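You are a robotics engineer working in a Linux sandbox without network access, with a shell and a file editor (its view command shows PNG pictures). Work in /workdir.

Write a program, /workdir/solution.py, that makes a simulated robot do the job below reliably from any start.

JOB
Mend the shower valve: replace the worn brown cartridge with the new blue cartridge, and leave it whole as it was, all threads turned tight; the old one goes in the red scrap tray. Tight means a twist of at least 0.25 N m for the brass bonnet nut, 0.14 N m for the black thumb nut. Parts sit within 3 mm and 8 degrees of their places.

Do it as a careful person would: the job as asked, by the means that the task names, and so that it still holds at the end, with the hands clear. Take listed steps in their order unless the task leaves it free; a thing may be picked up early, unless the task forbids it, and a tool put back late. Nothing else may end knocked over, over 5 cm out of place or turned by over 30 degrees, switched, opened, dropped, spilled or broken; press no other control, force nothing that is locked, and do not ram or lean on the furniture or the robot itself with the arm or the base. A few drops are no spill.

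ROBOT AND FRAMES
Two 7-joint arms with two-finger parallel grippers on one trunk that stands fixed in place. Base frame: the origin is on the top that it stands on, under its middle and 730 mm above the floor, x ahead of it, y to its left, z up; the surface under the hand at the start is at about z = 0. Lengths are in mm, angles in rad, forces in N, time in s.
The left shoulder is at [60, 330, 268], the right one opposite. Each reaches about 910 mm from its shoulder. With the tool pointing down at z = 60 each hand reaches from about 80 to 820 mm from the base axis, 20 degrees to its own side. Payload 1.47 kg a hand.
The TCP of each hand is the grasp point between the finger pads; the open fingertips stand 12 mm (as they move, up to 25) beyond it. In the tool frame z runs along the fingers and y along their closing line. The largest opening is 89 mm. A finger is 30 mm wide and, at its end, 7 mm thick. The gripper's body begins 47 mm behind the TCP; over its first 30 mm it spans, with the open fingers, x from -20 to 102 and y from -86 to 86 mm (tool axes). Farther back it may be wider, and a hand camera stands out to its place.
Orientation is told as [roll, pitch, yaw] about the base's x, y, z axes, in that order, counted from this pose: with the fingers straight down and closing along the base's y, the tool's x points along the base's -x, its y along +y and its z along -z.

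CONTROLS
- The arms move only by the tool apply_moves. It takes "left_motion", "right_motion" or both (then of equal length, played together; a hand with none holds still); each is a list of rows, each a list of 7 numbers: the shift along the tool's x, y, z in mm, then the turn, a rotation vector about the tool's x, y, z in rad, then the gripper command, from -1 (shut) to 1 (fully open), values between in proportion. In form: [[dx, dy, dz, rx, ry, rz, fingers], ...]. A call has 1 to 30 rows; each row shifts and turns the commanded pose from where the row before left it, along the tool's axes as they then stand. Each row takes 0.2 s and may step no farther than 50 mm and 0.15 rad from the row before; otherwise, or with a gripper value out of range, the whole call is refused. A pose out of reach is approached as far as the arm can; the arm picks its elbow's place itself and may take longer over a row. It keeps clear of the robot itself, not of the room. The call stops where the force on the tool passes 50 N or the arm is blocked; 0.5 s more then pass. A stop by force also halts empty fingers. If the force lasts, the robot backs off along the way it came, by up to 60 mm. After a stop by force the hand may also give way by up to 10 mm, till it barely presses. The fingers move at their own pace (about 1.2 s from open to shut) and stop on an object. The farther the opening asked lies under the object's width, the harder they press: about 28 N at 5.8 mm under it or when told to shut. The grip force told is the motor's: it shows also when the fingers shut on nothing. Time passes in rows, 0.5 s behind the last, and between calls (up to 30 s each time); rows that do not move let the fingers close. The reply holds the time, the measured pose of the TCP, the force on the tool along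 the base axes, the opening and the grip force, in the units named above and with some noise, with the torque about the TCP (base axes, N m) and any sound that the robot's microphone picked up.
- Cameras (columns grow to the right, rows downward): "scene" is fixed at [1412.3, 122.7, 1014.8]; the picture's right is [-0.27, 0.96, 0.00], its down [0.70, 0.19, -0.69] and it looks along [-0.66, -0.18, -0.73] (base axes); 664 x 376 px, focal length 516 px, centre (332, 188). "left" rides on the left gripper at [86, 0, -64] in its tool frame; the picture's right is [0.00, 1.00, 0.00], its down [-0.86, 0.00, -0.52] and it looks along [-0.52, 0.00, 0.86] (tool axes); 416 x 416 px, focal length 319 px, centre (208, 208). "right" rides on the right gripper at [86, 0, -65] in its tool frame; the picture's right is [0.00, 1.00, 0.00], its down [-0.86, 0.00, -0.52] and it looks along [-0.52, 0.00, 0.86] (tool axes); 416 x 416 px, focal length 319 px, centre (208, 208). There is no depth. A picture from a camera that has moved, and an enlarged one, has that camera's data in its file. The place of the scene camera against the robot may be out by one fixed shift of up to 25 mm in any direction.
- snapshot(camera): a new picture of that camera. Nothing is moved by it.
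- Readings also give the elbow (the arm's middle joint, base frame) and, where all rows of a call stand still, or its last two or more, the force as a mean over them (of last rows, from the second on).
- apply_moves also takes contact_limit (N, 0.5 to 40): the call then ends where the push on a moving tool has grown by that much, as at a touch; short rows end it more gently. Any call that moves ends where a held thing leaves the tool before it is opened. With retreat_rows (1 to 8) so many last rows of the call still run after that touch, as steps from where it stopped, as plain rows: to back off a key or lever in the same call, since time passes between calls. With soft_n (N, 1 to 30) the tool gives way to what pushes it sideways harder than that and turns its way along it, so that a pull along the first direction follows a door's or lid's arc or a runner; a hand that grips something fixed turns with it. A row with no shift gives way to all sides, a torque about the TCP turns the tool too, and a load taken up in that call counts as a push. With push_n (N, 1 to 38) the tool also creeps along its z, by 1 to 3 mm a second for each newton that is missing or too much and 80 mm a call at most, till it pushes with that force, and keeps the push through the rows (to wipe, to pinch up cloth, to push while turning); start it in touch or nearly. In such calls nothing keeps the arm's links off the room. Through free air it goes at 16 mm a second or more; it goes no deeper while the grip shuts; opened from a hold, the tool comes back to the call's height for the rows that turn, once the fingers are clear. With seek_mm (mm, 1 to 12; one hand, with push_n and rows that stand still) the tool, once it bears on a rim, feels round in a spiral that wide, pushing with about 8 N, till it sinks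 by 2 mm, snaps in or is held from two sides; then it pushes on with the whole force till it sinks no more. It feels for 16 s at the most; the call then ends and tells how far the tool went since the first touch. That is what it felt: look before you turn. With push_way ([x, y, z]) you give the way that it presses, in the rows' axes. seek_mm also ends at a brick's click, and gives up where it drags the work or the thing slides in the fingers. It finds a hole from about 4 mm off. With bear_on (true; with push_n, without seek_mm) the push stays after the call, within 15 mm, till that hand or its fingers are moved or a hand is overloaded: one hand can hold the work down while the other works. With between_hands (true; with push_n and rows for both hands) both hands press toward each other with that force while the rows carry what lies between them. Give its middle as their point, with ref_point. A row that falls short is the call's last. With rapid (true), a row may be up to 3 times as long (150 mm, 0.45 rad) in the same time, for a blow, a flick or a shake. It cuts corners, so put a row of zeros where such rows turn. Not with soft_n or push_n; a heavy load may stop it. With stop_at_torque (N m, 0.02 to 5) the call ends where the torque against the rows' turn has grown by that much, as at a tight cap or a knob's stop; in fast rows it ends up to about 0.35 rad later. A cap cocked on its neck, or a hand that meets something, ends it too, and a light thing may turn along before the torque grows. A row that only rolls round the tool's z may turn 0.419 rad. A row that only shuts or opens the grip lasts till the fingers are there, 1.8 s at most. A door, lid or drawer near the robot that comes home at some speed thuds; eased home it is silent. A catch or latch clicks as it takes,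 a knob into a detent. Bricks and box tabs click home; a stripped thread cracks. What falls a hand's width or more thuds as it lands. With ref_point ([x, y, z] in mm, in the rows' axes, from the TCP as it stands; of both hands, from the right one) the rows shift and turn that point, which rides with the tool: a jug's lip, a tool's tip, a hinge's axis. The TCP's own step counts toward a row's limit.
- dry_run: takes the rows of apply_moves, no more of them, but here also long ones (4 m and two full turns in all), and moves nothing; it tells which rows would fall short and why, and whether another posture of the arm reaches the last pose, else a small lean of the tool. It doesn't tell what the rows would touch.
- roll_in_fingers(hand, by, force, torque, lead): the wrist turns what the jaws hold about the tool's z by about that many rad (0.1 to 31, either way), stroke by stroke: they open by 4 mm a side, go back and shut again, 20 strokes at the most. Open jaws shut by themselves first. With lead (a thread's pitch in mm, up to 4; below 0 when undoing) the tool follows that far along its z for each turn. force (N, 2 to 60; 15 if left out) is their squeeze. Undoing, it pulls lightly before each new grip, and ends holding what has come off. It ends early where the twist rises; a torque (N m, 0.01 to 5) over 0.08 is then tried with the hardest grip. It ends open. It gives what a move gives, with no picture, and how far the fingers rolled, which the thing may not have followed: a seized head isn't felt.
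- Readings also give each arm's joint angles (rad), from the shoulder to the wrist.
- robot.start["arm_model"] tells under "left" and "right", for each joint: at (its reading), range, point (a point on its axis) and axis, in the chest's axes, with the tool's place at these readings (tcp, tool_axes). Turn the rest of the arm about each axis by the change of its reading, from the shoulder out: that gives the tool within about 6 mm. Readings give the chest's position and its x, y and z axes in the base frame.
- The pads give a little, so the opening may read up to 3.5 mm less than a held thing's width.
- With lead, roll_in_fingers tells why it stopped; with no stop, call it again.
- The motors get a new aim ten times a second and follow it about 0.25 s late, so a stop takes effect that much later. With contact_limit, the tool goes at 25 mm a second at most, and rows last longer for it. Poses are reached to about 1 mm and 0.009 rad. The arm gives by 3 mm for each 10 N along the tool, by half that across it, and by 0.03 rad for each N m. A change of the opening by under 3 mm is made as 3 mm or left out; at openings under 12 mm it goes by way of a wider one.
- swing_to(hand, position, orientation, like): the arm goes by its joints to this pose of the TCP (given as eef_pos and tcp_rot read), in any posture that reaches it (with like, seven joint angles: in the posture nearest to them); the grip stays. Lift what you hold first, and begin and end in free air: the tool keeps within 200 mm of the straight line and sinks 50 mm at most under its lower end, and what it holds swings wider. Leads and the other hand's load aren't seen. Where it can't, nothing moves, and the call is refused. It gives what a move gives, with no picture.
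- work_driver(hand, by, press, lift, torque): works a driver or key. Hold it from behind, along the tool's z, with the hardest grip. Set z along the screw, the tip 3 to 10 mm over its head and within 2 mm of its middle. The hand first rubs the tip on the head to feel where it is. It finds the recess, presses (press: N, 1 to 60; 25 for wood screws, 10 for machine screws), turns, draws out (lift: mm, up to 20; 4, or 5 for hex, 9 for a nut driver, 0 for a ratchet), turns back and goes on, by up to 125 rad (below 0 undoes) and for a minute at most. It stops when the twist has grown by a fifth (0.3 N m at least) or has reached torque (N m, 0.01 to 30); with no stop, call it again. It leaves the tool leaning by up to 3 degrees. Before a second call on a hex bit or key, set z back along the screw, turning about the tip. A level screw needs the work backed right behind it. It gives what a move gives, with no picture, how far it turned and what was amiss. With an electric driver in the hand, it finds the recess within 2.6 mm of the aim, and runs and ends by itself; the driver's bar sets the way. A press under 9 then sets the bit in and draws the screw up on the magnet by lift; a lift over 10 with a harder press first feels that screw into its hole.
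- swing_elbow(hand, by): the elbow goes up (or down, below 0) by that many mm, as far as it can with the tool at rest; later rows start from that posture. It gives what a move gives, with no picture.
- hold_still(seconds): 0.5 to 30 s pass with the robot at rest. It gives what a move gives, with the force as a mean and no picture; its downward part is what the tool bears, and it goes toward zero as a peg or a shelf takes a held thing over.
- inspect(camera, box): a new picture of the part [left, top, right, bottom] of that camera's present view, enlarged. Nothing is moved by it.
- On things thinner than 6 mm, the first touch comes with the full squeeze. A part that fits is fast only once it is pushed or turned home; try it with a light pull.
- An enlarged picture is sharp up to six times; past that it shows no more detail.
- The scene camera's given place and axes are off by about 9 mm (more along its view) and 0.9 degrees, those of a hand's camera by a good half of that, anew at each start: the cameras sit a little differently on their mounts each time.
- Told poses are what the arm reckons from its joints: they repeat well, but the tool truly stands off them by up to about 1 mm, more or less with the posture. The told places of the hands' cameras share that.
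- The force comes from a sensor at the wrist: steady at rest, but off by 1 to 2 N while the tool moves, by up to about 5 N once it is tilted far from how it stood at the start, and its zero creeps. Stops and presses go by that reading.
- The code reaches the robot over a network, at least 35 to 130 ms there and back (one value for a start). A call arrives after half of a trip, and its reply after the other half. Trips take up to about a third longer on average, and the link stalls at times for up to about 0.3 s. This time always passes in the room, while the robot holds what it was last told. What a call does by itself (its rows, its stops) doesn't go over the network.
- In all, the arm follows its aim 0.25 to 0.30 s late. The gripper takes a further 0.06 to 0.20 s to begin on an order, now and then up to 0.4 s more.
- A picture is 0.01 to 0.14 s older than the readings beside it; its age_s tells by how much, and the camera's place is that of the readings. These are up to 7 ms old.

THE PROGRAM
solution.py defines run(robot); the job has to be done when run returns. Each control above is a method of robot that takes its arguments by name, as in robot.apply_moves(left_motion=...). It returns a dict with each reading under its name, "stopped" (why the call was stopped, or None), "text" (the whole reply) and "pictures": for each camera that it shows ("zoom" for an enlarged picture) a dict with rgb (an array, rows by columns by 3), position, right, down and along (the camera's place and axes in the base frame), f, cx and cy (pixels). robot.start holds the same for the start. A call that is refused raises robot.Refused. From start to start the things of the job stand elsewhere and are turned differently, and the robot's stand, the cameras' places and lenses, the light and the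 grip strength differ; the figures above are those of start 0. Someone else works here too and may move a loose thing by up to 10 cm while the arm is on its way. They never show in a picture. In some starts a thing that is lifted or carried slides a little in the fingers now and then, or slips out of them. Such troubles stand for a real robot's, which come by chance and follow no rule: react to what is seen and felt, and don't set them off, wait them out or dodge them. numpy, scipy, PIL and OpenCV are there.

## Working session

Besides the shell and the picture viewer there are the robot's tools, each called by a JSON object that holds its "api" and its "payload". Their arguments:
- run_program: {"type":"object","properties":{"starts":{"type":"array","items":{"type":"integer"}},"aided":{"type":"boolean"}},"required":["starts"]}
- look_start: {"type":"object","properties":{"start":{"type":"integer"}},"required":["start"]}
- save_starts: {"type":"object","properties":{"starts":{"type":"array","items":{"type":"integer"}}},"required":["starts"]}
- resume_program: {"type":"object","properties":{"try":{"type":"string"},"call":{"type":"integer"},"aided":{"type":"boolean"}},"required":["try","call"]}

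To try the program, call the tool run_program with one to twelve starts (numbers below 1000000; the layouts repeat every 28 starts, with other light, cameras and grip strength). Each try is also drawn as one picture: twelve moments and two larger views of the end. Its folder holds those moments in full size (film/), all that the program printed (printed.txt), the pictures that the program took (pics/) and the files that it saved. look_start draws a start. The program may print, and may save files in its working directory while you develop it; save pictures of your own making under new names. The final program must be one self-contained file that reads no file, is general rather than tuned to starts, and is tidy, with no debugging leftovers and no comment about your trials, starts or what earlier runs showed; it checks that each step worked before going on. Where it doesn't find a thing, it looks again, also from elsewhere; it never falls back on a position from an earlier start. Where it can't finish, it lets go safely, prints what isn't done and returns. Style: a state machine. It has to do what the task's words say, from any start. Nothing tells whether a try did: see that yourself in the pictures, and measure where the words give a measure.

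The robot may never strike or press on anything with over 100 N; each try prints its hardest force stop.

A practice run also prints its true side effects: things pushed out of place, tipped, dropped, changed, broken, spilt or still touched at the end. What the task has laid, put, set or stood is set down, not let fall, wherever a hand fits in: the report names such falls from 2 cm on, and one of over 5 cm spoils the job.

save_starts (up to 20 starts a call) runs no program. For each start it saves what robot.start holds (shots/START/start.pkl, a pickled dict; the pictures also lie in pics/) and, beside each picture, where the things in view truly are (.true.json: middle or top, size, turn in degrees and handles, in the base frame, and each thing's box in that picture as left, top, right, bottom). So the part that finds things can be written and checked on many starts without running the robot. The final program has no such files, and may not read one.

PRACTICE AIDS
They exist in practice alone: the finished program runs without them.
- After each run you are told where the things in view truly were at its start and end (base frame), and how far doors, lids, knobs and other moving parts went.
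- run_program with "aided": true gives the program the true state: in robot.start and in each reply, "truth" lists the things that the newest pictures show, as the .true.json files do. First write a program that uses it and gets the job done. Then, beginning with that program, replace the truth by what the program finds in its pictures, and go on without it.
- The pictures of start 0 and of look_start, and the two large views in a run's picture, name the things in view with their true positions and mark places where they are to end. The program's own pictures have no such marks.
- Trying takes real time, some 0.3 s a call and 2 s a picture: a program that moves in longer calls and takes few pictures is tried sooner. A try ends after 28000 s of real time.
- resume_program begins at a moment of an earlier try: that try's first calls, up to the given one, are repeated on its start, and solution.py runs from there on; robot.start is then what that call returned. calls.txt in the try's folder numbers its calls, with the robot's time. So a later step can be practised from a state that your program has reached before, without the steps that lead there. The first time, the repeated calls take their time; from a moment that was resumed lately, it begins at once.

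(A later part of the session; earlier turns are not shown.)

```bash
cd /workdir && cat src/70_hand.py
```

```text
# ---------------------------------------------------------------- handling parts

class Hold:
    """A way to take a part: the tool's pose, the width it shuts on and how far it opens for it."""

    def __init__(self, tool, width, opening, cost):
        self.tool, self.width, self.opening, self.cost = tool, width, opening, cost


class Fitter(Scout):
    """The working arm as it takes, carries, turns and presses parts."""

    PUSH, STROKE = 37.0, 4.0
    PAD_SPOTS = [(0, 13), (0, 9), (7, 8), (0, 5), (11, 4)]      # toward the pad's low corner, from its tip

    def __init__(self, robot, bench):
        super().__init__(robot, bench)
        self.failed = []                # tool poses that have led to setbacks

    def setbacks_at(self, tool):
        return sum(norm(tool.p - other.p) < 25 and norm(rotvec(tool.R.T @ other.R)) < 0.2 for other in self.failed)

    def dislike(self, tool):
        """The cost of a tool pose for its lean, for its camera's side and for past setbacks."""
        lean, side = attitude(tool)
        return norm(lean) + 0.3 * abs(wrap(side - self.front)) + self.setbacks_at(tool)

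    def forearm_room(self, tool):
        return self.bench.among_things(self.arm.forearm(tool), enough=90.0).min() - self.arm.FOREARM_RADIUS

    # ---- choosing holds and places

    def rate(self, part, tool, width):
        """The hold with the tool at this pose, or None if the hand cannot be there."""
        arm, bench = self.arm, self.bench
        shut = part.pose.local(tool(hand_points(width + 3)[0]))
        if (not (arm.reaches(tool) and arm.reaches(tool.shifted(60 * Z))) or bench.headroom(tool, width) < 1
                or part.shape.distance(shut).min() < 0.5 or PALM.distance(tool.local(part.pose(part.skin))).min() < 5
                or self.forearm_room(tool) < 5):
            return None
        for opening in (width + 15, width + 7):
            room = bench.room(tool, opening, but=[part])
            if room > 1.5:
                cost = self.dislike(tool) + 4 / min(room, 15) + (opening < width + 10)
                return Hold(tool, width, opening, cost)
        return None

    def holds_along(self, part):
        """Holds with the tool along the part's axis, as it has to be held on the valve."""
        if part.pose.tilt > 40 * DEGREE:
            return []
        turn = swing(Z, part.pose.axis)
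        sides = self.front + around(12) if part.round else bearing(part.pose.R[:, 1]) + around(12)
        holds = [self.rate(part, Pose(part.pose((0, 0, part.grip)), turn @ hand_axes(side)), part.width)
                 for side in sides]
        return sorted(filter(None, holds), key=lambda hold: hold.cost)

    def holds_across(self, part):
        """Holds with the fingers closing level and square to the part's axis, at any lean."""
        axis, holds = part.pose.axis, []
        sides = self.front + around(12) if norm(flat(axis)) < 0.15 else bearing(axis) + around(2)
        for side, lean, (height, width) in product(sides, np.arange(-50, 61, 10) * DEGREE, part.waists):
            R = hand_axes(side, lean)
            for rank, (off_middle, depth) in enumerate(self.PAD_SPOTS):
                on_pad = vec(-off_middle * np.sign(lean), 0, finger_reach(width) - depth)
                hold = self.rate(part, Pose(part.pose((0, 0, height)) - R @ on_pad, R), width)
                if hold:
                    hold.cost += 0.15 * rank
                    holds.append(hold)
                    break
        return sorted(holds, key=lambda hold: hold.cost)

    def backed_off(self, part, tool, opening):
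        """The tool drawn back along its axis till the fingers are clear of the part."""
        tips = fingers(round(opening)).corners * (1, 0, 1)
        for distance in range(10, 130, 5):
            back = tool.shifted(-distance * tool.axis)
            if back.local(part.pose(part.skin))[:, 2].min() > tips[:, 2].max() + 8 or distance >= 70:
                return back

    def can_approach(self, part, hold):
        hover = self.backed_off(part, hold.tool, hold.opening)
        way_in = line(hover.shifted(60 * Z), hover, 20) + line(hover, hold.tool, 10)
        return (all(self.bench.room(pose, hold.opening, but=[part]) > 1 for pose in way_in)
                and self.arm.could_follow(self.route(hover) + [hold.tool]))

    def first_hold(self, part, holds):
        return next((hold for hold in holds[:8] if self.can_approach(part, hold)), None)

    def free_spots(self, part):
        """Bare spots on the board that leave room round the part, the handiest first."""
        bench = self.bench
        points = bench.board.pose(bench.GRID[::4, ::4].reshape(-1, 3))
        size = np.ptp(part.shape.corners[:, :2], axis=0).min() / 2
        room = bench.among_things(points + 10 * Z, [part], size + 60) - size
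        away = np.linalg.norm(points - flat(self.arm.shoulder), axis=1)
        good = (bench.bare_round(points) > size + 8) & (room > 12) & (250 < away) & (away < 690)
        cost = (np.linalg.norm(points - flat(bench.valve.place), axis=1) + 3 * np.maximum(45 - room, 0)
                + 2 * np.maximum(70 + size - bench.from_board_edge(points), 0) * part.round)
        for loose in set(bench.known([part])) & {bench.tray, bench.new}:
            cost += np.maximum(220 - np.linalg.norm(points - flat(loose.place), axis=1), 0)
        return points[good][np.argsort(cost[good])]

    def can_take_again(self, part, pose):
        """Whether the hand could take the part up from this pose, to fit it or to stand it up."""
        if pose.tilt < 0.1:
            tool = Pose(pose((0, 0, part.grip)), hand_axes(self.arm.azimuth(pose.p)))
        else:
            R = hand_axes(bearing(-pose.axis), 45 * DEGREE)
            tool = Pose(pose((0, 0, part.waists[0][0])) - 20 * R[:, 2], R)
        return (self.arm.reaches(tool) and self.arm.reaches(tool.shifted(100 * Z))
                and (pose.tilt < 0.1 or self.bench.room(tool, part.width + 15, but=[part]) > 10))

    def place_for(self, part, grip, width, lying=False):
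        """The tool pose that sets the part down on the board, standing or lying, or None."""
        bench, options, spots = self.bench, [], self.free_spots(part)[:200]
        for side, way in product(self.front + around(12), (1, -1) if lying else (0,)):
            R = hand_axes(side)
            R = swing(R @ grip.axis, way * heading(side) if lying else Z) @ R
            turned = Pose((0, 0, 0), R) * grip
            offset = -flat(turned(part.shape.middle)) - Z * turned(part.shape.corners)[:, 2].min()
            points, spare = hand_points(width)
            if R[2, 2] < -0.5 and (Pose(offset, R)(points)[:, 2] - spare).min() > 1:
                cost = self.dislike(Pose(offset, R))
                options += [(cost + 0.02 * rank, Pose(spot + offset, R)) for rank, spot in enumerate(spots)]
        tools = [tool for _, tool in sorted(options, key=lambda option: option[0])]
        for margin, tool in product((20, 8), tools):
            if (bench.bare_round((tool * grip)(part.shape.corners)).min() > margin / 2
                    and self.arm.reaches(tool) and self.arm.reaches(tool.shifted(80 * Z))
                    and all(norm(tool.p - other.p) > 40 for other in self.failed)
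                    and all(bench.room(tool.shifted(rise * Z), width + 15, (part, grip), [part]) > margin
                            for rise in (0, 40, 80))
                    and self.can_take_again(part, tool * grip)):
                return tool
        return None

    def ways_into_tray(self):
        """Tool poses that stand the held cartridge aslant in the tray, each with its cost."""
        (part, grip), tray = self.load, self.bench.tray.pose
        for yaw, slope in product(around(36), (26, 32, 38, 42, 45, 48, 52, 60, 75)):
            R = hand_axes(bearing(tray.R[:, 0]) + yaw, (90 - slope) * DEGREE)
            turned = Pose((0, 0, 0), swing(R @ grip.axis, -R[:, 2]) @ R)
            offset = -flat(turned(grip.p)) - Z * (turned * grip)(part.shape.corners)[:, 2].min()
            for foot in (vec(x, y, TRAY_FLOOR) for x in range(-42, 43, 7) for y in range(-24, 25, 8)):
                over_rim = (np.abs(foot - part.height * heading(yaw))[:2] - (55, 40)).max()
                tool = turned.shifted(tray(foot) + offset)
                if over_rim < 10 and self.arm.reaches(tool, 3):
                    yield slope + 1.5 * max(over_rim + 8, 0) + abs(foot[1]) / 4 + 25 * self.setbacks_at(tool), tool

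    def place_in_tray(self):
        """The tool pose that lays the held cartridge in the tray, as flat as the arm can."""
        bench = self.bench
        tools = [tool for _, tool in sorted(self.ways_into_tray(), key=lambda way: way[0])]
        for margin in (20, 10, 3):
            clear = (tool for tool in tools
                     if self.forearm_room(tool) > margin and self.arm.reaches(tool.shifted(40 * Z), 3)
                     and bench.headroom(tool, 25) > 12 and bench.room(tool.shifted(8 * Z), 25, self.load) > 4
                     and all(bench.room(tool.shifted(rise * Z), 25, self.load, [bench.tray]) > margin
                             for rise in (0, 50)))
            for tool in islice(clear, 6):
                if self.arm.could_follow(self.route(tool.shifted(35 * Z)) + [tool]):
                    return tool
        raise Setback("the hand cannot get at the tray")

    # ---- taking and letting go

    def grasp(self, part, hold):
        arm = self.arm
        self.failed.append(hold.tool)
        arm.set_fingers(hold.opening)
        self.travel(self.backed_off(part, hold.tool, hold.opening))
        if not arm.feel(hold.tool) and norm(arm.pose.p - hold.tool.p) > 3:
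            raise Setback("the fingers touched something on the way in")
        self.shut_on(hold.width)
        self.failed.pop()
        arm.held_width = hold.width
        self.take_up(part)

    def shut_on(self, width):
        arm = self.arm
        arm.set_fingers(0)
        gap = arm.gap
        if not width - 4 < gap < width + 3:
            arm.set_fingers(max(width, gap) + 8)
            raise Setback(f"the fingers shut to {gap:.0f} mm, not on it")
        arm.relax()

    def take_up(self, part):
        grip = self.arm.pose.inverse() * part.pose
        self.load = part, grip.shifted(-Y * grip(part.shape.middle)[1])

    def lift(self):
        """Draws the held part straight up till it is free, against friction if need be."""
        arm, (part, grip) = self.arm, self.load
        foot = (arm.pose * grip).p
        on_guide = norm(flat(foot - self.bench.seat_of(part).p)) < 8
        top = arm.pose.p[2] + max(12.0, part.mouth + 4 - foot[2] if on_guide else 0.0)
        part.seated, part.pose = False, None
        while arm.pose.p[2] < top - 1.5 and not arm.feel(arm.aim.raised_to(top), 5):
            for step in count():
                arm.lean_on(-2.5)
                if step > 1 and arm.force[2] > -2.5:
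                    break
                if arm.force[2] < -44 or arm.pose.p[2] > top + 4:
                    self.lower_again()
                    raise Setback("it does not come free")

    def lower_again(self):
        while self.arm.force[2] < -3:
            self.arm.lean_on(2.5)
        part = self.load[0]
        self.let_go()
        part.seated = True

    def let_go(self):
        arm, (part, grip) = self.arm, self.load
        arm.relax()
        part.pose, self.load = arm.pose * grip, None
        arm.set_fingers(arm.gap + 15)
        self.draw_back(part)

    def draw_back(self, part):
        self.arm.aim = self.arm.pose
        self.arm.play(line(self.arm.aim, self.backed_off(part, self.arm.aim, self.arm.gap), 12))

    def touch_down(self, tool, clearance=25.0):
        """Lowers the held part till it touches what is under it."""
        self.failed.append(tool)
        self.travel(tool.shifted(clearance * Z))
        if self.arm.feel(tool.shifted(-16 * Z), 3):
            raise Setback("there is nothing under it where it was to stand")
        if self.arm.pose.p[2] > tool.p[2] + 11 or "blocked" in self.arm.text:
            raise Setback("it touched something before it was down")
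        self.failed.pop()

    def set_down(self, tool):
        self.touch_down(tool)
        self.let_go()

    def measure_grip(self):
        """Sees how the part lies in the fingers. Tells whether it could be made out."""
        (part, grip), tool = self.load, self.arm.pose
        shape, pose = part.shape, tool * grip
        view = self.view(pose(shape.middle), shape.radius + 12, past_load=False)
        in_jaws = np.array([[*tool.R[:, 0], 0, 0, 0], [*tool.axis, 0, 0, 0], [0, 0, 0, *tool.R[:, 1]],
                            [0, 0, 0, *tool.axis]])
        slides = sorted(product((0, -4, 4), (0, 4, 8, 12, 16, -4), (0, -0.15, 0.15)), key=lambda s: norm(s * vec(1, 1, 25)))
        starts = (pose.nudged(vec(*slide, 0) @ in_jaws, grip.local((0, 0, 15))) for slide in slides)
        pose, agreed = best_fit(shape, starts, [view], in_jaws, 3, 0.62)
        pose, agreed = best_fit(shape, [pose], [view], WAYS, 1)
        if agreed > 0.45:
            self.load = part, tool.inverse() * pose
        return agreed > 0.45

    def check_grip(self):
        if not self.measure_grip():
            raise Setback("it is not to be made out in the fingers")

    # ---- work on the valve

    def poise_over(self, part, seat, rise):
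        """Puts the open fingers squarely round a part that is so far up its thread."""
        arm = self.arm
        arm.set_fingers(part.width + 8)
        arm.fly(line(arm.aim, Pose(seat.p + Z * (rise + part.grip), hand_axes(attitude(arm.aim)[1]))))

    def stroke_and_pull(self, part):
        """One undoing stroke and a light pull in the same grip. Tells whether the part has come off."""
        arm = self.arm
        arm.fly(line(arm.aim, arm.aim, roll=arm.last_joint - self.STROKE / 2))
        self.shut_on(part.width)
        arm.play(line(arm.aim, arm.aim.shifted(Z * part.thread.advance(self.STROKE)), roll=self.STROKE),
                 stop_at_torque=0.4)
        arm.relax()
        for _ in range(3):
            arm.lean_on(-1.5)
            if arm.force[2] < -5:
                arm.relax()
                return False
        return True

    def unscrew(self, part):
        """Rolls the part nearly to the end of its thread, and takes it off by single strokes."""
        arm, thread, seat, rolled = self.arm, part.thread, self.bench.seat_of(part), 0.0
        self.load = None
        for _ in range(8):
            left = thread.angle - rolled
            if left > self.STROKE:
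                rolled += arm.roll_in_fingers(by=-min(left - 2, 31), force=45, lead=-thread.pitch)
                off = "come off" in arm.text
            else:
                off = self.stroke_and_pull(part)
            if off:
                arm.opening, arm.held_width = 0, part.width
                self.load = part, Pose((0, 0, part.grip), rot(X * np.pi))
                return
            self.poise_over(part, seat, min(thread.advance(rolled), thread.travel) - 1)
        raise Setback("it does not come off its thread")

    def aim_at_guide(self, part):
        """The seat of the held part, as a close picture of its guide shows it."""
        valve = self.bench.valve.pose
        if not part.round:
            return valve * Pose(part.seat)
        top = valve(part.seat * (1, 1, 0) + Z * part.mouth)
        shape = part.guide + CARTRIDGE.at(0, 0, CARTRIDGE_SEAT) if part is self.bench.bonnet else part.guide
        pose, agreed = best_fit(shape, [valve], [self.view(top, part.guide.radius + 5)], SLIDE, 1.5)
        return (pose if agreed > 0.35 else valve) * Pose(part.seat)

    def tool_at(self, seat):
        """The tool pose that puts the held part upright with its foot at the seat."""
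        part, grip = self.load
        R = hand_axes(self.front)
        R = swing(R @ grip.axis, Z) @ R
        turn = 0.0 if part.round else wrap(2 * (bearing(seat.R[:, 0]) - bearing(R @ grip.R[:, 0]))) / 2
        tools = [Pose(seat.p - turned @ grip.p, turned) for turned in (rot(Z * turn) @ R, rot(Z * (turn + np.pi)) @ R)]
        return next(filter(self.arm.reaches, tools), tools[0])

    def slip_over(self, seat):
        """Lowers the held part onto its guide till it meets its seat, thread or seal."""
        arm, (part, grip) = self.arm, self.load
        tool = self.tool_at(seat)
        stem = CARTRIDGE_SEAT + 95 if part in (self.bench.plate, self.bench.bonnet) else 0
        self.travel(tool.shifted(Z * (max(part.mouth, stem) + 7 - seat.p[2])))
        for shift in [0 * X] + [r * heading(a) for r, n in ((0, 1), (1.0, 4), (1.9, 6)) for a in around(n) + r]:
            arm.fly(line(arm.aim, tool.shifted(shift + Z * (arm.aim.p[2] - tool.p[2]))))
            arm.feel(tool.shifted(shift - 2 * Z), 3)
            self.press(part.mouth - 4, 7 if part.thread else 20)
            if (arm.pose * grip).p[2] < part.mouth - 2:
                return
            arm.relax()
            arm.play([arm.aim.shifted(5 * Z)])
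        raise Setback("it does not find its way on")

    def press(self, height, force):
        """Pushes the held part down till its foot is at that height or the push is that hard."""
        arm, grip = self.arm, self.load[1]
        for _ in range(70):
            if arm.force[2] > force or (arm.pose * grip).p[2] < height:
                break
            arm.lean_on(2.5)

    def press_on_top(self, part):
        """Pushes a seated part home with the tips of the shut fingers."""
        arm, top = self.arm, self.bench.seat_of(part)((0, 0, part.height + finger_reach(0)))
        self.travel(Pose(top + 22 * Z, hand_axes(self.front)))
        arm.set_fingers(0)
        if arm.feel(arm.aim.shifted(-27 * Z), 3):
            raise Setback("it is not where it was put")
        for _ in range(40):
            if arm.force[2] > self.PUSH:
                break
            arm.lean_on(2.5)
        arm.relax()
        arm.fly([arm.aim.shifted(25 * Z)])

    def screw_on(self, seat):
        """Turns the part that has just been put on its thread till a second try finds it tight."""
        arm, (part, grip) = self.arm, self.load
        thread, rolled, tight = part.thread, 0.0, False
        arm.relax()
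        part.pose, self.load = arm.pose * grip, None
        for _ in range(9):
            self.poise_over(part, seat, max(thread.travel - thread.advance(rolled), 0))
            more = arm.roll_in_fingers(by=31, force=20, lead=thread.pitch, torque=thread.twist)
            was_tight, tight, rolled = tight, "rose to the torque" in arm.text, rolled + more
            if tight and was_tight and more < 1:
                return self.draw_back(part)
        raise Setback("it does not get tight")
```

```bash
cd /workdir && cat src/80_job.py; cat tools/hook.py
```

```text
# ---------------------------------------------------------------- the job

class Job:
    """The state machine. Each state is a method that does its work and gives the next state."""

    MOST_SETBACKS, MOST_TURNS = 9, 12   # for any one step

    def __init__(self, robot):
        self.robot = robot
        self.bench = bench = Bench()
        self.fitter = Fitter(robot, bench)
        self.steps = ([(part, self.park) for part in (bench.knob, *bench.nuts, bench.plate, bench.bonnet)]
                      + [(bench.old, self.scrap)]
                      + [(part, self.fit_on) for part in (bench.new, bench.bonnet, bench.plate, *bench.nuts, bench.knob)])
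        self.setbacks = self.turns = 0
        self.lost_at = None

    @property
    def part(self):
        return self.steps[0][0]

    def run(self):
        state = self.clear_left_arm
        while state is not None:
            try:
                state = state()
            except (Setback, self.robot.Refused) as setback:
                state = self.note(setback, state)

    def note(self, setback, state):
        print(f"{state.__name__}, {self.part.name if self.steps else 'valve'}: {setback}")
        fitter = self.fitter
        if isinstance(setback, Dropped):
            part = fitter.load[0]
            part.pose, part.seated, fitter.load = None, False, None
            self.lost_at = fitter.arm.pose.p
        if state == self.give_up:
            return self.finish
        if state == self.finish:
            return None
        self.setbacks += 1
        return self.give_up if self.setbacks > self.MOST_SETBACKS else self.back_off

    # ---- states

    def clear_left_arm(self):
        arm = Arm(self.robot, "left")
        raised = arm.pose.raised_to(420)
        aside = Pose(flat(arm.shoulder) + (240, 190, 420), raised.R)
        arm.play(line(arm.aim, raised, 25) + [raised] + line(raised, aside))
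        self.fitter.arm.fly(line(self.fitter.arm.aim, self.fitter.drawn_in(self.fitter.arm.aim.raised_to(380))))
        return self.choose

    def choose(self):
        if self.bench.board.pose is None:
            return self.survey
        if not self.steps:
            return self.finish
        if self.fitter.load:
            return self.steps[0][1]
        return self.take_off if self.part.seated else self.pick_up

    def survey(self):
        self.fitter.survey(self.setbacks)
        self.setbacks = 0
        return self.choose

    def take_off(self):
        fitter, part = self.fitter, self.part
        fitter.locate_valve()
        hold = fitter.first_hold(part, fitter.holds_along(part))
        if hold is None:
            raise Setback("the hand cannot get at it")
        fitter.grasp(part, hold)
        if part.thread:
            fitter.unscrew(part)
        fitter.lift()
        return self.choose

    def pick_up(self):
        fitter, part = self.fitter, self.part
        if part is self.bench.old and part.pose is None and fitter.tray_is_filled():
            return self.next_step
        fitter.locate(part, self.lost_at)
        hold = fitter.first_hold(part, fitter.holds_along(part))
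        if hold is None:
            return self.turn_upright
        fitter.grasp(part, hold)
        fitter.lift()
        return self.choose

    def turn_upright(self):
        """Stands a fallen or ill-placed part on the board, by way of its side if need be."""
        fitter, part = self.fitter, self.part
        self.turns += 1
        if self.turns > self.MOST_TURNS:
            raise Setback("it does not stay upright")
        holds = fitter.holds_across(part)
        for lying, hold in product((False, True), holds[:60]):
            place = fitter.place_for(part, hold.tool.inverse() * part.pose, hold.width, lying)
            if place is not None and fitter.can_approach(part, hold):
                fitter.grasp(part, hold)
                fitter.lift()
                fitter.set_down(place)
                if not lying:
                    part.pose = Pose(flat(part.pose.p) + Z * BOARD_TOP)
                return self.pick_up
        raise Setback("the hand cannot get at it")

    def put_aside(self):
        fitter = self.fitter
        if self.setbacks:
            fitter.measure_grip()
        (part, grip), width = fitter.load, round(fitter.arm.gap)
        place = fitter.place_for(part, grip, width) or fitter.place_for(part, grip, width, lying=True)
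        if place is None:
            raise Setback("there is no room to set it down")
        fitter.set_down(place)
        part.pose = place * grip
        return self.choose

    def park(self):
        self.put_aside()
        return self.next_step

    def scrap(self):
        fitter = self.fitter
        fitter.locate_tray()
        fitter.check_grip()
        fitter.touch_down(fitter.place_in_tray(), 35)
        if not fitter.tray_is_under_hand():
            raise Setback("the tray is no longer there")
        fitter.let_go()
        return self.check_tray

    def check_tray(self):
        self.part.pose, self.lost_at = None, self.bench.tray.place
        if not self.fitter.tray_is_filled():
            raise Setback("it is not in the tray")
        return self.next_step

    def fit_on(self):
        fitter, part = self.fitter, self.part
        fitter.go_to_see(self.bench.valve.pose((0, 0, 115)), 225, size=70)
        fitter.check_grip()
        fitter.locate_valve()
        seat = fitter.aim_at_guide(part)
        fitter.slip_over(seat)
        part.seated = True
        if part.thread:
            fitter.screw_on(seat)
        elif part is self.bench.knob:
            fitter.press(seat.p[2] + 2, 24)
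            fitter.let_go()
            fitter.press_on_top(part)
        else:
            fitter.press(seat.p[2] - 8, fitter.PUSH)
            fitter.let_go()
        return self.check_seat

    def check_seat(self):
        part = self.part
        self.bench.put_valve(self.bench.valve.pose)
        view = self.fitter.locate_valve()
        seat = self.bench.seat_of(part)
        shape = STEM if part is self.bench.new else part.shape
        pose, agreed = best_fit(shape, [seat.shifted(rise * Z) for rise in (0, 4, 8, 14)], [view], RISE, 3, 0.6)
        if agreed < 0.3 or abs(pose.p[2] - seat.p[2]) > 2.6:
            raise Setback("it does not sit in its place")
        return self.next_step

    def next_step(self):
        self.steps.pop(0)
        self.setbacks = self.turns = 0
        self.fitter.failed.clear()
        return self.choose

    def back_off(self):
        fitter, arm = self.fitter, self.fitter.arm
        arm.relax()
        if fitter.load:
            fitter.lift()
            return self.put_aside if self.setbacks % 2 == 0 else self.choose
        arm.set_fingers(min(arm.gap + 8, WIDE_OPEN))
        arm.feel(arm.aim.shifted(-40 * arm.aim.axis), 6)
        return self.choose

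    def give_up(self):
        if self.fitter.load:
            self.fitter.lift()
            self.put_aside()
        return self.finish

    def finish(self):
        for part, state in self.steps:
            print(f"Not done: {state.__name__.replace('_', ' ')}, {part.name}")
        arm = self.fitter.arm
        if not self.fitter.load:
            arm.play(line(arm.aim, self.fitter.drawn_in(arm.aim.raised_to(330)), 25))
        return None


def run(robot):
    Job(robot).run()


# ======== DEV HOOK
import pickle as _pk, time as _tm, functools as _ft, traceback as _tb
np.set_printoptions(precision=2, suppress=True, linewidth=220)
DEV = dict(stop_after=None, drops={}, quiet=False)
_STARTS = {(354, -169, 347): 0, (356, -163, 325): 1, (458, -203, 300): 2, (550, -330, 316): 3, (550, -330, 310): 4, (339, -197, 378): 5, (328, -627, 334): 6, (458, -243, 303): 7, (401, -230, 294): 8, (330, -210, 360): 9, (353, -169, 341): 10, (395, -241, 311): 11, (348, -179, 351): 12, (434, -330, 357): 13, (377, -269, 340): 14, (349, -177, 345): 15, (434, -330, 292): 16, (355, -166, 348): 17, (356, -166, 383): 18, (434, -329, 327): 19, (337, -198, 342): 20, (434, -330, 311): 21, (399, -236, 305): 22, (360, -154, 325): 23, (350, -177, 340): 24, (395, -243, 343): 25, (418, -199, 299): 26, (336, -201, 375): 27}
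class _R:
    def __init__(s, r):
        s.r = r; s.start = r.start; s.Refused = r.Refused; s.n = 0; s.t = 0; s.truth = r.start.get('truth'); s.lean = []
        s.no = _STARTS.get(tuple(round(x) for x in r.start['right_eef_pos'])); s.plan = dict(DEV['drops'].get(s.no, {})); print('start', s.no, s.plan)
    def __getattr__(s, k):
        f = getattr(s.r, k)
        def g(**a):
            job = _G.get('job'); cut = False
            if k == 'apply_moves' and job and job.steps and job.fitter.load and job.fitter.arm.held_width and 'right_motion' in a:
                key = 12 - len(job.steps)
                if key in s.plan:
                    rows = a['right_motion']
                    if s.plan[key] < len(rows):
                        n = s.plan.pop(key); gg = 2 * (job.fitter.arm.gap + 12) / 89 - 1
                        a['right_motion'] = rows[:n] + [r[:6] + [min(gg, 1)] for r in rows[n:n + 2]]; cut = True
                    else: s.plan[key] -= len(rows)
            rep = f(**a); s.n += 1
            if cut:
                rep = dict(f(right_motion=[[0] * 6 + [-1]])); s.n += 1; rep['stopped'] = 'left'; rep['text'] += '\nINJECTED: the held thing left the tool'
            if 'truth' in rep and k in ('snapshot', 'inspect'): s.truth = rep['truth']
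            if 't' in rep: s.t = rep['t']
            if k == 'dry_run':
                if 'short' in rep['text']: print('      dry:', rep['text'][:230])
            elif 'right_eef_pos' in rep:
                ex = [x[:120] for x in rep['text'].split('\n') if not x.startswith(('left_', 'right_', 'chest', 't:')) and 'joints allow' not in x and not x.startswith(('hardest press', 'stops so far'))]
                ex = [x.replace('the force on the tool changed by as much as was asked', 'TOUCH').split('; the commanded')[0].replace('stopped in row ', 'r').replace(' (right hand)', '').replace('stopped: the twist at the wrist rose to the torque asked for', 'TIGHT') for x in ex]
                rows = a.get('right_motion', [])
                F = rep['right_wrist_force']
                if len(rows) == 1 and abs(abs(rows[0][2]) - 2.5) < .3 and not ex:
                    s.lean.append(f"{rep['right_eef_pos'][2]:.1f}:{F[2]:.0f}")
                else:
                    s.flush()
                    print(f"    #{s.n} t{s.t:.0f} {k[:5]}{len(rows)}{'c' if 'contact_limit' in a else ''}", rep['right_eef_pos'], rep['right_tcp_rot'], 'F', F, 'gap', rep['right_finger_gap'], 'j7', rep['right_joint angles'][6], *ex)
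            return rep
        return g
    def flush(s):
        if s.lean: print('      lean', ' '.join(s.lean)); s.lean = []
_G = {}
def _fmt(x):
    if isinstance(x, Pose): return f'P{x.p} tilt{np.degrees(x.tilt):.1f}@{np.degrees(bearing(x.axis)):.0f} yaw{np.degrees(bearing(x.R[:,0])):.1f}'
    if isinstance(x, Thing): return x.name
    if isinstance(x, Hold): return f'Hold({x.tool.p} lean{np.degrees(attitude(x.tool)[0])} side{np.degrees(attitude(x.tool)[1]):.0f} w{x.width} o{x.opening} c{x.cost:.2f})'
    if isinstance(x, (tuple, list)): return '(' + ' '.join(map(_fmt, x[:4])) + ')'
    if isinstance(x, float): return f'{x:.2f}'
    if isinstance(x, View): return f'v{getattr(x, "idx", "?")}'
    if callable(x) and hasattr(x, '__name__'): return x.__name__
    if isinstance(x, Shape): return 'S'
    return str(x)
def _trace(cls, names, pre=False):
    for n in names:
        def mk(f, n):
            @_ft.wraps(f)
            def g(self, *a, **k):
                _G['r'].flush()
                if pre:
                    print(f'== {n} [{self.part.name if self.steps else ""}] call {_G["r"].n} t{_G["r"].t:.0f} wall{_tm.time()-_G["t0"]:.0f}')
                    if _G['r'].t > DEV.get('tmax', 2100): raise SystemExit
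                    if DEV['stop_after'] and DEV['stop_after'](self, n): raise SystemExit
                t = _tm.process_time(); r = f(self, *a, **k); _G['r'].flush()
                if not pre: print(f'  {n}', *map(_fmt, [x for x in a if not isinstance(x, list)]), '->', _fmt(r), f'cpu{_tm.process_time()-t:.1f}')
                return r
            return g
        setattr(cls, n, mk(getattr(cls, n), n))
_trace(Job, [n for n in ('survey take_off pick_up turn_upright put_aside park scrap check_tray fit_on check_seat back_off give_up finish hold_valve').split() if hasattr(Job, n)], True)
_trace(Fitter, 'tray_is_under_hand tray_is_filled stroke_and_pull spot_valve fit_tray recognise examine confirm first_hold place_in_tray aim_at_guide'.split())
_bf = best_fit
def best_fit(shape, starts, views, ways, reach, enough=0.75):
    r = _bf(shape, starts, views, ways, reach, enough); print('    fit', _fmt(views), _fmt(r)); return r
_fm = fit_mount
def fit_mount(shape, pose, views, eye, reach):
    r = _fm(shape, pose, views, eye, reach); print('    mount', _fmt(r), eye.mount.p, f'{agreement(shape, r, views):.2f}'); return r
_mg = Fitter.measure_grip
def _mg2(self):
    r = _mg(self); g = self.load[1]; print('  grip', g.p, 'tilt', np.degrees(g.axis[:2]), 'spin', round(np.degrees(bearing(g.R[:, 0])), 1), r); return r
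Fitter.measure_grip = _mg2
_sh = Paintwork.share
def _sh2(self, pose):
    r = _sh(self, pose)
    if self.shape is TRAY: print(f'    tray share {r:.2f}')
    return r
Paintwork.share = _sh2
def _torque(job):
    f = job.fitter; arm = f.arm
    for part in job.bench.nuts:
        hold = f.first_hold(part, f.holds_along(part)); f.grasp(part, hold); f.load = None; out = []
        for k in range(22):
            rep = job.robot.r.apply_moves(right_motion=[[0, 0, 0, 0, 0, -0.02, -1]]); out.append(rep['right_moment'][2])
        print('BREAKAWAY', out); arm.read(rep); arm.aim = arm.pose; arm.set_fingers(40); arm.play(line(arm.aim, arm.aim.shifted(60 * Z)))
_vw = Scout.view
def _vw2(self, point=None, half=None, past_load=True):
    v = _vw(self, point, half, past_load); v.idx = _G['i'] = _G.get('i', -1) + 1
    cv2.imwrite(f'v{v.idx:03d}.png', v.rgb[:, :, ::-1].astype(np.uint8))
    P = lambda p: None if p is None else (p.p, p.R)
    b = self.bench; things = [b.board, b.valve, b.leaflet, b.tray, *b.parts]
    _pk.dump(dict(f=v.f, cx=v.centre[0] + .5, cy=v.centre[1] + .5, tool=P(v.tool), gap=v.gap, mount=P(self.eye.mount), wood=self.eye.wood, front=self.front,
                  load=self.load and (b.parts.index(self.load[0]), P(self.load[1])), past=past_load, poses=[P(t.pose) for t in things], seated=[p.seated for p in b.parts],
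                  truth=_G['r'].truth), open(f'v{v.idx:03d}.pkl', 'wb'))
    if _G['r'].truth and not DEV['quiet']:
        print(f'    v{v.idx} T', '; '.join(f"{t['name'].split()[-2][:5]}{t['name'].split()[-1][:3]} {t.get('centre', t.get('top'))} {t.get('tilt', '')}" for t in _G['r'].truth if ' ' in t['name'] and 'board' not in t['name']).replace('.0', ''))
    return v
Scout.view = _vw2
def run(robot):
    _G.clear(); _G['r'] = r = _R(robot); _G['t0'] = _tm.time()
    try:
        _G['job'] = job = Job(r)
        if 'setup' in DEV: DEV['setup'](job)
        job.run()
        if 'after' in DEV and not job.steps: DEV['after'](job)
    except SystemExit: pass
    except Exception: print(_tb.format_exc())
    r.flush(); print('\n' * DEV.get('pad', 0) + (' ' * 100 + '\n') * 22); print('END calls', r.n, 't', r.t, 'wall', round(_tm.time() - _G['t0']), 'cpu', round(_tm.process_time()))
```

```bash
cd /workdir && cat tools/lg.sh; cat tools/ed.py; for s in 6 7 14; do echo "#### $s"; W=230 tools/lg.sh 025_start$s "== take_off \[knob" "== back_off" | head -40; done
```

```text
#!/bin/bash
# lg.sh run from to
sed -e 's/the force on the tool changed by as much.*/TOUCH/' -e 's/stopped in row//' -e 's/(right hand)://' -e 's/ hardest press of base, trunk or arm so far:/ HP/' -e 's/stops so far:/ST/' -e 's/ j7 [-0-9.]*//' -e 's/ cpu0\..//' -e 's/tilt0.0@0 //' -e 's/  */ /g' /workdir/runs/$1/printed.txt | sed -n "/$2/,/${3:-END}/p" | cut -c1-${W:-220}
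import glob
def _find(a):
    hits=[p for p in sorted(glob.glob('/workdir/src/*.py')) if a in open(p).read()]
    assert len(hits)==1, ('files',hits,a[:70])
    return hits[0]
def rep(a,b,n=1):
    p=_find(a); s=open(p).read()
    assert n==0 or s.count(a)==n, ('count',s.count(a),a[:70])
    open(p,'w').write(s.replace(a,b))
def between(a,b,new):
    p=_find(a); s=open(p).read()
    assert s.count(a)==1, ('count',a)
    i=s.index(a); j=s.index(b,i+1) if b else len(s)
    open(p,'w').write(s[:i]+new+s[j:])
#### 6
== take_off [knob] call 28 t57 wall85
 #29 t65 apply28 [623.1, -130.6, 256.3] [0.003, -0.007, 2.358] F [0.0, -0.2, 0.0] gap 88.7
 v11 T bluecar [650, 97, 60] 0; showekno [594, -106, 155] 0; coverpla [594, -106, 127] 0; thumbnut [552, -148, 128] 0; thumbnut [636, -64, 128] 0; scraptra [884, 28, 16] ; showeval [594, -106, 74] 0; scraptra [884, 28, 27] 0; ligh
 fit (v11) (P[ 593.78 -105.45 0. ] yaw45.1 0.73)
 first_hold knob -> Hold([ 593.78 -105.45 168. ] lean[0. 0. 0.] side-45 w44 o59 c0.34)
 #32 t67 apply1 [623.1, -130.2, 256.7] [0.004, -0.005, 2.361] F [0.0, -0.1, 0.1] gap 58.8
 #33 t68 apply4 [594.4, -105.8, 203.5] [0.002, -0.005, 2.361] F [0.0, 0.1, 0.0] gap 58.8
 #34 t71 apply9c [593.7, -106.0, 167.7] [0.004, -0.007, 2.361] F [0.0, -0.2, 0.3] gap 58.8
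 #35 t72 apply1 [594.3, -106.1, 167.8] [0.004, -0.002, 2.361] F [-0.2, -0.1, 0.5] gap 44.0
 #36 t73 apply5c [594.2, -106.1, 167.9] [0.004, -0.002, 2.361] F [-0.3, -0.1, 0.2] gap 44.0 r2: TOUCH
 lean 167.9:-4 167.9:-9 167.9:-11 170.4:-15 179.3:-8 179.4:-10 180.2:-14 185.7:-0
 #45 t82 apply1c [594.5, -106.0, 187.4] [0.005, -0.004, 2.361] F [-0.8, 0.1, -1.0] gap 43.5
== park [knob] call 45 t82 wall137
== put_aside [knob] call 45 t82 wall137
 #46 t85 apply13 [692.9, -198.1, 91.4] [0.004, -0.004, 2.353] F [0.0, -0.2, 0.0] gap 12.8 heard: thud r13: the held thing left the tool
park, knob: it slipped out of the fingers
== back_off [knob] call 46 t85 wall144
#### 7
== take_off [knob] call 26 t47 wall71
 #27 t56 apply26 [550.4, -123.4, 243.2] [0.002, -0.002, 2.358] F [-0.1, 0.0, 0.3] gap 88.9
 v11 T bluecar [593, 118, 60] 0; showekno [523, -106, 155] 0; coverpla [523, -106, 127] 0; thumbnut [481, -148, 128] 0; thumbnut [566, -64, 128] 0; scraptra [813, 28, 16] ; showeval [523, -106, 74] 0; scraptra [813, 28, 27] 0
 fit (v11) (P[ 523.15 -104.94 0. ] yaw45.0 0.66)
 first_hold knob -> Hold([ 523.15 -104.94 168. ] lean[0. 0. 0.] side-45 w44 o59 c0.34)
 #30 t58 apply1 [551.4, -123.3, 242.9] [0.002, -0.002, 2.358] F [-0.3, 0.1, 0.1] gap 58.9
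 #31 t59 apply3 [523.3, -104.5, 203.8] [0.002, -0.002, 2.356] F [0.2, 0.0, 0.4] gap 58.9
 #32 t62 apply9c [523.2, -104.4, 168.2] [0.002, -0.002, 2.358] F [0.0, -0.1, 0.2] gap 58.9
 #33 t64 apply1 [523.0, -104.7, 168.3] [0.005, -0.004, 2.357] F [-3.2, -0.7, 1.1] gap 44.1
 #34 t64 apply1 [523.0, -104.7, 168.3] [0.005, -0.004, 2.357] F [-0.2, 0.0, 0.3] gap 44.1
 #35 t65 apply5c [523.0, -104.7, 168.3] [0.004, -0.002, 2.358] F [0.0, 0.0, 0.2] gap 44.1 r2: TOUCH
 lean 168.3:-4 168.3:-10 168.3:-16 169.9:-19 173.4:-18 181.0:1
 #42 t73 apply2c [523.6, -105.2, 187.2] [0.003, -0.002, 2.358] F [-0.3, -0.3, -0.3] gap 44.1
== park [knob] call 42 t73 wall122
== put_aside [knob] call 42 t73 wall122
 #43 t76 apply13 [621.8, -197.1, 65.5] [0.007, -0.006, 2.349] F [-0.1, -0.2, 0.1] gap 25.4 r13: the held thing left the tool
park, knob: it slipped out of the fingers
== back_off [knob] call 43 t76 wall129
#### 14
== take_off [knob] call 25 t44 wall72
 #26 t52 apply26 [542.7, -127.0, 241.8] [-0.002, -0.002, 2.351] F [0.1, 0.5, 0.3] gap 88.7
 v11 T bluecar [523, 33, 60] 0; showekno [523, -106, 155] 0; bonnenut [523, -106, 101] 0; coverpla [523, -106, 127] 0; thumbnut [481, -148, 128] 0; thumbnut [566, -64, 128] 0; scraptra [813, 28, 16] ; showeval [523, -106, 74] 0; s
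 fit (v11) (P[ 523.28 -106.79 0. ] yaw44.9 0.73)
 first_hold knob -> Hold([ 523.28 -106.79 168. ] lean[0. 0. 0.] side-45 w44 o59 c0.34)
 #29 t54 apply1 [542.7, -127.0, 241.8] [-0.002, -0.002, 2.353] F [-0.1, 0.5, 0.2] gap 58.8
 #30 t56 apply3 [523.7, -104.9, 202.5] [-0.002, -0.002, 2.353] F [-0.2, 0.1, 0.4] gap 58.8
 #31 t57 apply1 [523.8, -107.6, 202.6] [0.004, 0.003, 2.351] F [-0.3, 0.3, -0.2] gap 58.8
 #32 t60 apply9c [523.7, -108.6, 167.8] [0.004, 0.004, 2.353] F [0.0, 0.0, 0.4] gap 58.8
 #33 t62 apply1 [524.5, -108.0, 168.3] [-0.002, 0.005, 2.353] F [3.5, 2.3, 0.3] gap 44.0
 #34 t63 apply1 [524.5, -108.0, 168.3] [-0.002, 0.005, 2.353] F [2.9, 0.9, 0.3] gap 44.0
 #35 t64 apply1 [524.5, -107.9, 168.3] [-0.002, 0.005, 2.353] F [-0.1, 0.1, 0.4] gap 44.0
 #36 t65 apply5c [524.6, -107.9, 168.3] [0.0, 0.005, 2.353] F [-0.5, 0.0, 0.3] gap 44.0 r2: TOUCH
 lean 168.3:-4 168.4:-11 168.4:-14 170.6:-17 174.5:-16 180.4:-9 180.4:-14 195.0:2
== park [knob] call 44 t71 wall124
== put_aside [knob] call 44 t71 wall124
 #45 t74 apply14 [623.4, -198.9, 90.9] [0.0, 0.0, 2.353] F [-0.2, 0.4, 0.4] gap 5.3 heard: thud r14: the held thing left the tool
park, knob: it slipped out of the fingers
== back_off [knob] call 45 t74 wall130
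```

```bash
cd /workdir && ls runs | tail -40; ls runs/025_start6; cat solution.py | head -60
```

```text
021_start5
021_start8
022_start1
022_start10
022_start11
022_start12
022_start13
022_start14
022_start15
022_start2
022_start3
022_start6
022_start7
022_start9
023_start16
023_start17
023_start18
023_start19
023_start20
023_start23
023_start24
023_start26
023_start3
023_start4
023_start5
023_start6
024_start3
025_start1
025_start10
025_start11
025_start12
025_start13
025_start14
025_start15
025_start17
025_start2
025_start6
025_start7
025_start9
026_start6
calls.txt
film
film.png
pics
printed.txt
solution.py
v000.pkl
v000.png
v001.pkl
v001.png
v002.pkl
v002.png
v003.pkl
v003.png
v004.pkl
v004.png
v005.pkl
v005.png
v006.pkl
v006.png
v007.pkl
v007.png
v008.pkl
v008.png
v009.pkl
v009.png
v010.pkl
v010.png
v011.pkl
v011.png
v012.pkl
v012.png
v013.pkl
v013.png
v014.pkl
v014.png
v015.pkl
v015.png
v016.pkl
v016.png
v017.pkl
v017.png
v018.pkl
v018.png
v019.pkl
v019.png
v020.pkl
v020.png
v021.pkl
v021.png
v022.pkl
v022.png
v023.pkl
v023.png
v024.pkl
v024.png
v025.pkl
v025.png
v026.pkl
v026.png
v027.pkl
v027.png
v028.pkl
v028.png
v029.pkl
v029.png
v030.pkl
v030.png
v031.pkl
v031.png
v032.pkl
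v032.png
v033.pkl
v033.png
v034.pkl
v034.png
v035.pkl
v035.png
v036.pkl
v036.png
v037.pkl
v037.png
v038.pkl
v038.png
v039.pkl
v039.png
v040.pkl
v040.png
v041.pkl
v041.png
v042.pkl
v042.png
v043.pkl
v043.png
v044.pkl
v044.png
v045.pkl
v045.png
v046.pkl
v046.png
v047.pkl
v047.png
v048.pkl
v048.png
v049.pkl
v049.png
v050.pkl
v050.png
v051.pkl
v051.png
v052.pkl
v052.png
v053.pkl
v053.png
v054.pkl
v054.png
v055.pkl
v055.png
v056.pkl
v056.png
v057.pkl
v057.png
v058.pkl
v058.png
v059.pkl
v059.png
v060.pkl
v060.png
v061.pkl
v061.png
v062.pkl
v062.png
v063.pkl
v063.png
v064.pkl
v064.png
v065.pkl
v065.png
v066.pkl
v066.png
v067.pkl
v067.png
v068.pkl
v068.png
v069.pkl
v069.png
v070.pkl
v070.png
v071.pkl
v071.png
v072.pkl
v072.png
v073.pkl
v073.png
v074.pkl
v074.png
v075.pkl
v075.png
v076.pkl
v076.png
v077.pkl
v077.png
v078.pkl
v078.png
v079.pkl
v079.png
v080.pkl
v080.png
v081.pkl
v081.png
v082.pkl
v082.png
v083.pkl
v083.png
v084.pkl
v084.png
v085.pkl
v085.png
v086.pkl
v086.png
v087.pkl
v087.png
v088.pkl
v088.png
v089.pkl
v089.png
v090.pkl
v090.png
v091.pkl
v091.png
v092.pkl
v092.png
v093.pkl
v093.png
v094.pkl
v094.png
v095.pkl
v095.png
v096.pkl
v096.png
v097.pkl
v097.png
v098.pkl
v098.png
v099.pkl
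v099.png
v100.pkl
v100.png
v101.pkl
v101.png
v102.pkl
v102.png
v103.pkl
v103.png
v104.pkl
v104.png
v105.pkl
v105.png
v106.pkl
v106.png
v107.pkl
v107.png
v108.pkl
v108.png
v109.pkl
v109.png
v110.pkl
v110.png
v111.pkl
v111.png
v112.pkl
v112.png
v113.pkl
v113.png
v114.pkl
v114.png
v115.pkl
v115.png
v116.pkl
v116.png
v117.pkl
v117.png
v118.pkl
v118.png
v119.pkl
v119.png
v120.pkl
v120.png
v121.pkl
v121.png
v122.pkl
v122.png
v123.pkl
v123.png
v124.pkl
v124.png
v125.pkl
v125.png
v126.pkl
v126.png
v127.pkl
v127.png
v128.pkl
v128.png
v129.pkl
v129.png
v130.pkl
v130.png
v131.pkl
v131.png
v132.pkl
v132.png
v133.pkl
v133.png
v134.pkl
v134.png
v135.pkl
v135.png
v136.pkl
v136.png
v137.pkl
v137.png
v138.pkl
v138.png
v139.pkl
v139.png
v140.pkl
v140.png
v141.pkl
v141.png
v142.pkl
v142.png
v143.pkl
v143.png
v144.pkl
v144.png
v145.pkl
v145.png
v146.pkl
v146.png
v147.pkl
v147.png
v148.pkl
v148.png
v149.pkl
v149.png
v150.pkl
v150.png
v151.pkl
v151.png
v152.pkl
v152.png
v153.pkl
v153.png
v154.pkl
v154.png
v155.pkl
v155.png
v156.pkl
v156.png
v157.pkl
v157.png
v158.pkl
v158.png
v159.pkl
v159.png
v160.pkl
v160.png
v161.pkl
v161.png
v162.pkl
v162.png
v163.pkl
v163.png
v164.pkl
v164.png
v165.pkl
v165.png
v166.pkl
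v166.png
v167.pkl
v167.png
v168.pkl
v168.png
v169.pkl
v169.png
v170.pkl
v170.png
v171.pkl
v171.png
v172.pkl
v172.png
v173.pkl
v173.png
v174.pkl
v174.png
v175.pkl
v175.png
v176.pkl
v176.png
v177.pkl
v177.png
v178.pkl
v178.png
v179.pkl
v179.png
v180.pkl
v180.png
v181.pkl
v181.png
v182.pkl
v182.png
v183.pkl
v183.png
v184.pkl
v184.png
import numpy as np
def show(tag, r):
    ex=[x[:110] for x in r['text'].split('\n') if not x.startswith(('left_','right_','chest','t:','hardest','stops so','right joints'))]
    k=[(t.get('centre'),t.get('tilt')) for t in r.get('truth',[]) if 'shower knob' in t['name']]
    print(tag, r['t'], r['right_eef_pos'], 'F', r['right_wrist_force'], r['right_finger_gap'], r['right_finger_force'], k, *ex)
def run(robot):
    show('start', robot.start)
    show('snap', robot.snapshot(camera='right') | {k:v for k,v in robot.start.items() if k.startswith('right') or k=='t'})
    for k in range(8):
        r=robot.apply_moves(right_motion=[[0,0,-4 if k<4 else 0,0,0,0,-1]]*2); show('up%d'%k,r)
    show('snap', r | {'truth':robot.snapshot(camera='right')['truth']})
```

```bash
cd /workdir && for s in 6 7 14; do echo "#### $s"; grep -n "showekno" runs/025_start$s/printed.txt | sed -e 's/.*\(v[0-9]*\) T.*\(showekno [^;]*\);.*/\1 \2/' | awk '{k=$3 $4 $5 $6; if (k!=p) print; p=k}' | head; grep -v "^ " runs/025_start$s/printed.txt | cut -c1-100 | head -60; done
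```

```text
#### 6
v0 showekno [594, -106, 155] 0
v12 showekno [677, -188, 29] 0
v96 showekno [677, -188, 40] 0
v97 showekno [665, -226, 29] 0
start 6 {}
== survey [knob] call 2 t5 wall7
== take_off [knob] call 28 t57 wall85
== park [knob] call 45 t82 wall137
== put_aside [knob] call 45 t82 wall137
park, knob: it slipped out of the fingers
== back_off [knob] call 46 t85 wall144
== pick_up [knob] call 48 t88 wall148
pick_up, knob: it is not to be seen
== back_off [knob] call 147 t235 wall375
== pick_up [knob] call 149 t239 wall380
pick_up, knob: there is no place to look from
== back_off [knob] call 182 t291 wall464
== pick_up [knob] call 184 t295 wall469
pick_up, knob: there is no place to look from
== back_off [knob] call 218 t339 wall543
== pick_up [knob] call 220 t343 wall547
== park [knob] call 262 t407 wall655
== put_aside [knob] call 262 t407 wall655
== take_off [black thumb nut] call 267 t413 wall670
== park [black thumb nut] call 290 t620 wall1169
== put_aside [black thumb nut] call 290 t620 wall1169
== take_off [black thumb nut] call 295 t632 wall1198
== park [black thumb nut] call 319 t846 wall1700
== put_aside [black thumb nut] call 319 t846 wall1700
== take_off [cover plate] call 324 t858 wall1722
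== park [cover plate] call 338 t873 wall1751
== put_aside [cover plate] call 338 t873 wall1751
== take_off [brass bonnet nut] call 342 t881 wall1765
== park [brass bonnet nut] call 361 t984 wall1979
== put_aside [brass bonnet nut] call 361 t984 wall1979
== take_off [worn cartridge] call 366 t998 wall2002
== scrap [worn cartridge] call 391 t1025 wall2051
== check_tray [worn cartridge] call 400 t1037 wall2075
check_tray, worn cartridge: the tray is not to be made out
== back_off [worn cartridge] call 421 t1056 wall2106
== pick_up [worn cartridge] call 423 t1060 wall2111
pick_up, worn cartridge: the tray is not to be made out
== back_off [worn cartridge] call 442 t1073 wall2132
== pick_up [worn cartridge] call 444 t1077 wall2136
pick_up, worn cartridge: the tray is not to be made out
== back_off [worn cartridge] call 464 t1094 wall2162
== pick_up [worn cartridge] call 466 t1098 wall2167
pick_up, worn cartridge: the tray is not to be made out
== back_off [worn cartridge] call 486 t1116 wall2192
== pick_up [worn cartridge] call 488 t1120 wall2195
pick_up, worn cartridge: the tray is not to be made out
== back_off [worn cartridge] call 505 t1133 wall2216
== pick_up [worn cartridge] call 507 t1137 wall2221
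pick_up, worn cartridge: the tray is not to be made out
== back_off [worn cartridge] call 525 t1152 wall2244
== pick_up [worn cartridge] call 527 t1156 wall2248
pick_up, worn cartridge: the tray is not to be made out
== back_off [worn cartridge] call 546 t1173 wall2270
== pick_up [worn cartridge] call 548 t1177 wall2275
pick_up, worn cartridge: the tray is not to be made out
== back_off [worn cartridge] call 567 t1193 wall2300
== pick_up [worn cartridge] call 569 t1197 wall2304
pick_up, worn cartridge: the tray is not to be made out
== back_off [worn cartridge] call 589 t1214 wall2328
#### 7
v0 showekno [523, -106, 155] 0
v12 showekno [562, -193, 35] 135
start 7 {2: 12, 8: 6, 10: 14}
== survey [knob] call 2 t5 wall6
== take_off [knob] call 26 t47 wall71
== park [knob] call 42 t73 wall122
== put_aside [knob] call 42 t73 wall122
park, knob: it slipped out of the fingers
== back_off [knob] call 43 t76 wall129
== pick_up [knob] call 45 t80 wall134
pick_up, knob: the arm did not get where it was sent
== back_off [knob] call 73 t122 wall203
== pick_up [knob] call 75 t126 wall208
== turn_upright [knob] call 94 t150 wall250
turn_upright, knob: the hand cannot get at it
== back_off [knob] call 94 t150 wall250
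== pick_up [knob] call 96 t156 wall256
== turn_upright [knob] call 98 t156 wall257
turn_upright, knob: the hand cannot get at it
== back_off [knob] call 98 t156 wall258
== pick_up [knob] call 100 t161 wall263
== turn_upright [knob] call 102 t162 wall264
turn_upright, knob: the hand cannot get at it
== back_off [knob] call 102 t162 wall265
== pick_up [knob] call 104 t166 wall271
== turn_upright [knob] call 106 t167 wall273
turn_upright, knob: the hand cannot get at it
== back_off [knob] call 106 t167 wall273
== pick_up [knob] call 108 t171 wall279
== turn_upright [knob] call 110 t172 wall281
turn_upright, knob: the hand cannot get at it
== back_off [knob] call 110 t172 wall281
== pick_up [knob] call 112 t176 wall287
== turn_upright [knob] call 114 t177 wall289
turn_upright, knob: the hand cannot get at it
== back_off [knob] call 114 t177 wall289
== pick_up [knob] call 116 t182 wall294
== turn_upright [knob] call 118 t182 wall296
turn_upright, knob: the hand cannot get at it
== back_off [knob] call 118 t182 wall296
== pick_up [knob] call 120 t186 wall302
== turn_upright [knob] call 122 t187 wall303
turn_upright, knob: the hand cannot get at it
== give_up [knob] call 122 t187 wall304
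== finish [knob] call 122 t187 wall304
Not done: park, knob
Not done: park, black thumb nut
Not done: park, black thumb nut
Not done: park, cover plate
Not done: park, brass bonnet nut
Not done: scrap, worn cartridge
Not done: fit on, new cartridge
Not done: fit on, brass bonnet nut
Not done: fit on, cover plate
Not done: fit on, black thumb nut
Not done: fit on, black thumb nut
Not done: fit on, knob

END calls 123 t 190.1 wall 306 cpu 18
#### 14
v0 showekno [523, -106, 155] 0
v12 showekno [1066, -505, -708] 90
start 14 {1: 9, 6: 4, 7: 14}
== survey [knob] call 2 t4 wall5
== take_off [knob] call 25 t44 wall72
== park [knob] call 44 t71 wall124
== put_aside [knob] call 44 t71 wall124
park, knob: it slipped out of the fingers
== back_off [knob] call 45 t74 wall130
== pick_up [knob] call 47 t78 wall136
pick_up, knob: it is not to be seen
== back_off [knob] call 129 t231 wall367
== pick_up [knob] call 131 t235 wall371
pick_up, knob: the arm did not get where it was sent
== back_off [knob] call 171 t295 wall475
== pick_up [knob] call 173 t299 wall480
pick_up, knob: the arm did not get where it was sent
== back_off [knob] call 207 t348 wall559
== pick_up [knob] call 209 t352 wall565
pick_up, knob: the arm did not get where it was sent
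== back_off [knob] call 245 t409 wall663
== pick_up [knob] call 247 t412 wall668
pick_up, knob: the arm did not get where it was sent
== back_off [knob] call 272 t457 wall740
== pick_up [knob] call 274 t460 wall745
pick_up, knob: the arm did not get where it was sent
== back_off [knob] call 371 t627 wall1016
== pick_up [knob] call 373 t631 wall1021
pick_up, knob: the arm did not get where it was sent
== back_off [knob] call 376 t637 wall1032
== pick_up [knob] call 378 t641 wall1038
pick_up, knob: the arm did not get where it was sent
== back_off [knob] call 404 t673 wall1093
== pick_up [knob] call 406 t677 wall1099
pick_up, knob: there is no place to look from
== give_up [knob] call 441 t728 wall1184
== finish [knob] call 441 t728 wall1184
Not done: park, knob
Not done: park, black thumb nut
Not done: park, black thumb nut
Not done: park, cover plate
Not done: park, brass bonnet nut
Not done: scrap, worn cartridge
Not done: fit on, new cartridge
Not done: fit on, brass bonnet nut
Not done: fit on, cover plate
Not done: fit on, black thumb nut
Not done: fit on, black thumb nut
Not done: fit on, knob

END calls 442 t 729.9 wall 1186 cpu 65
```

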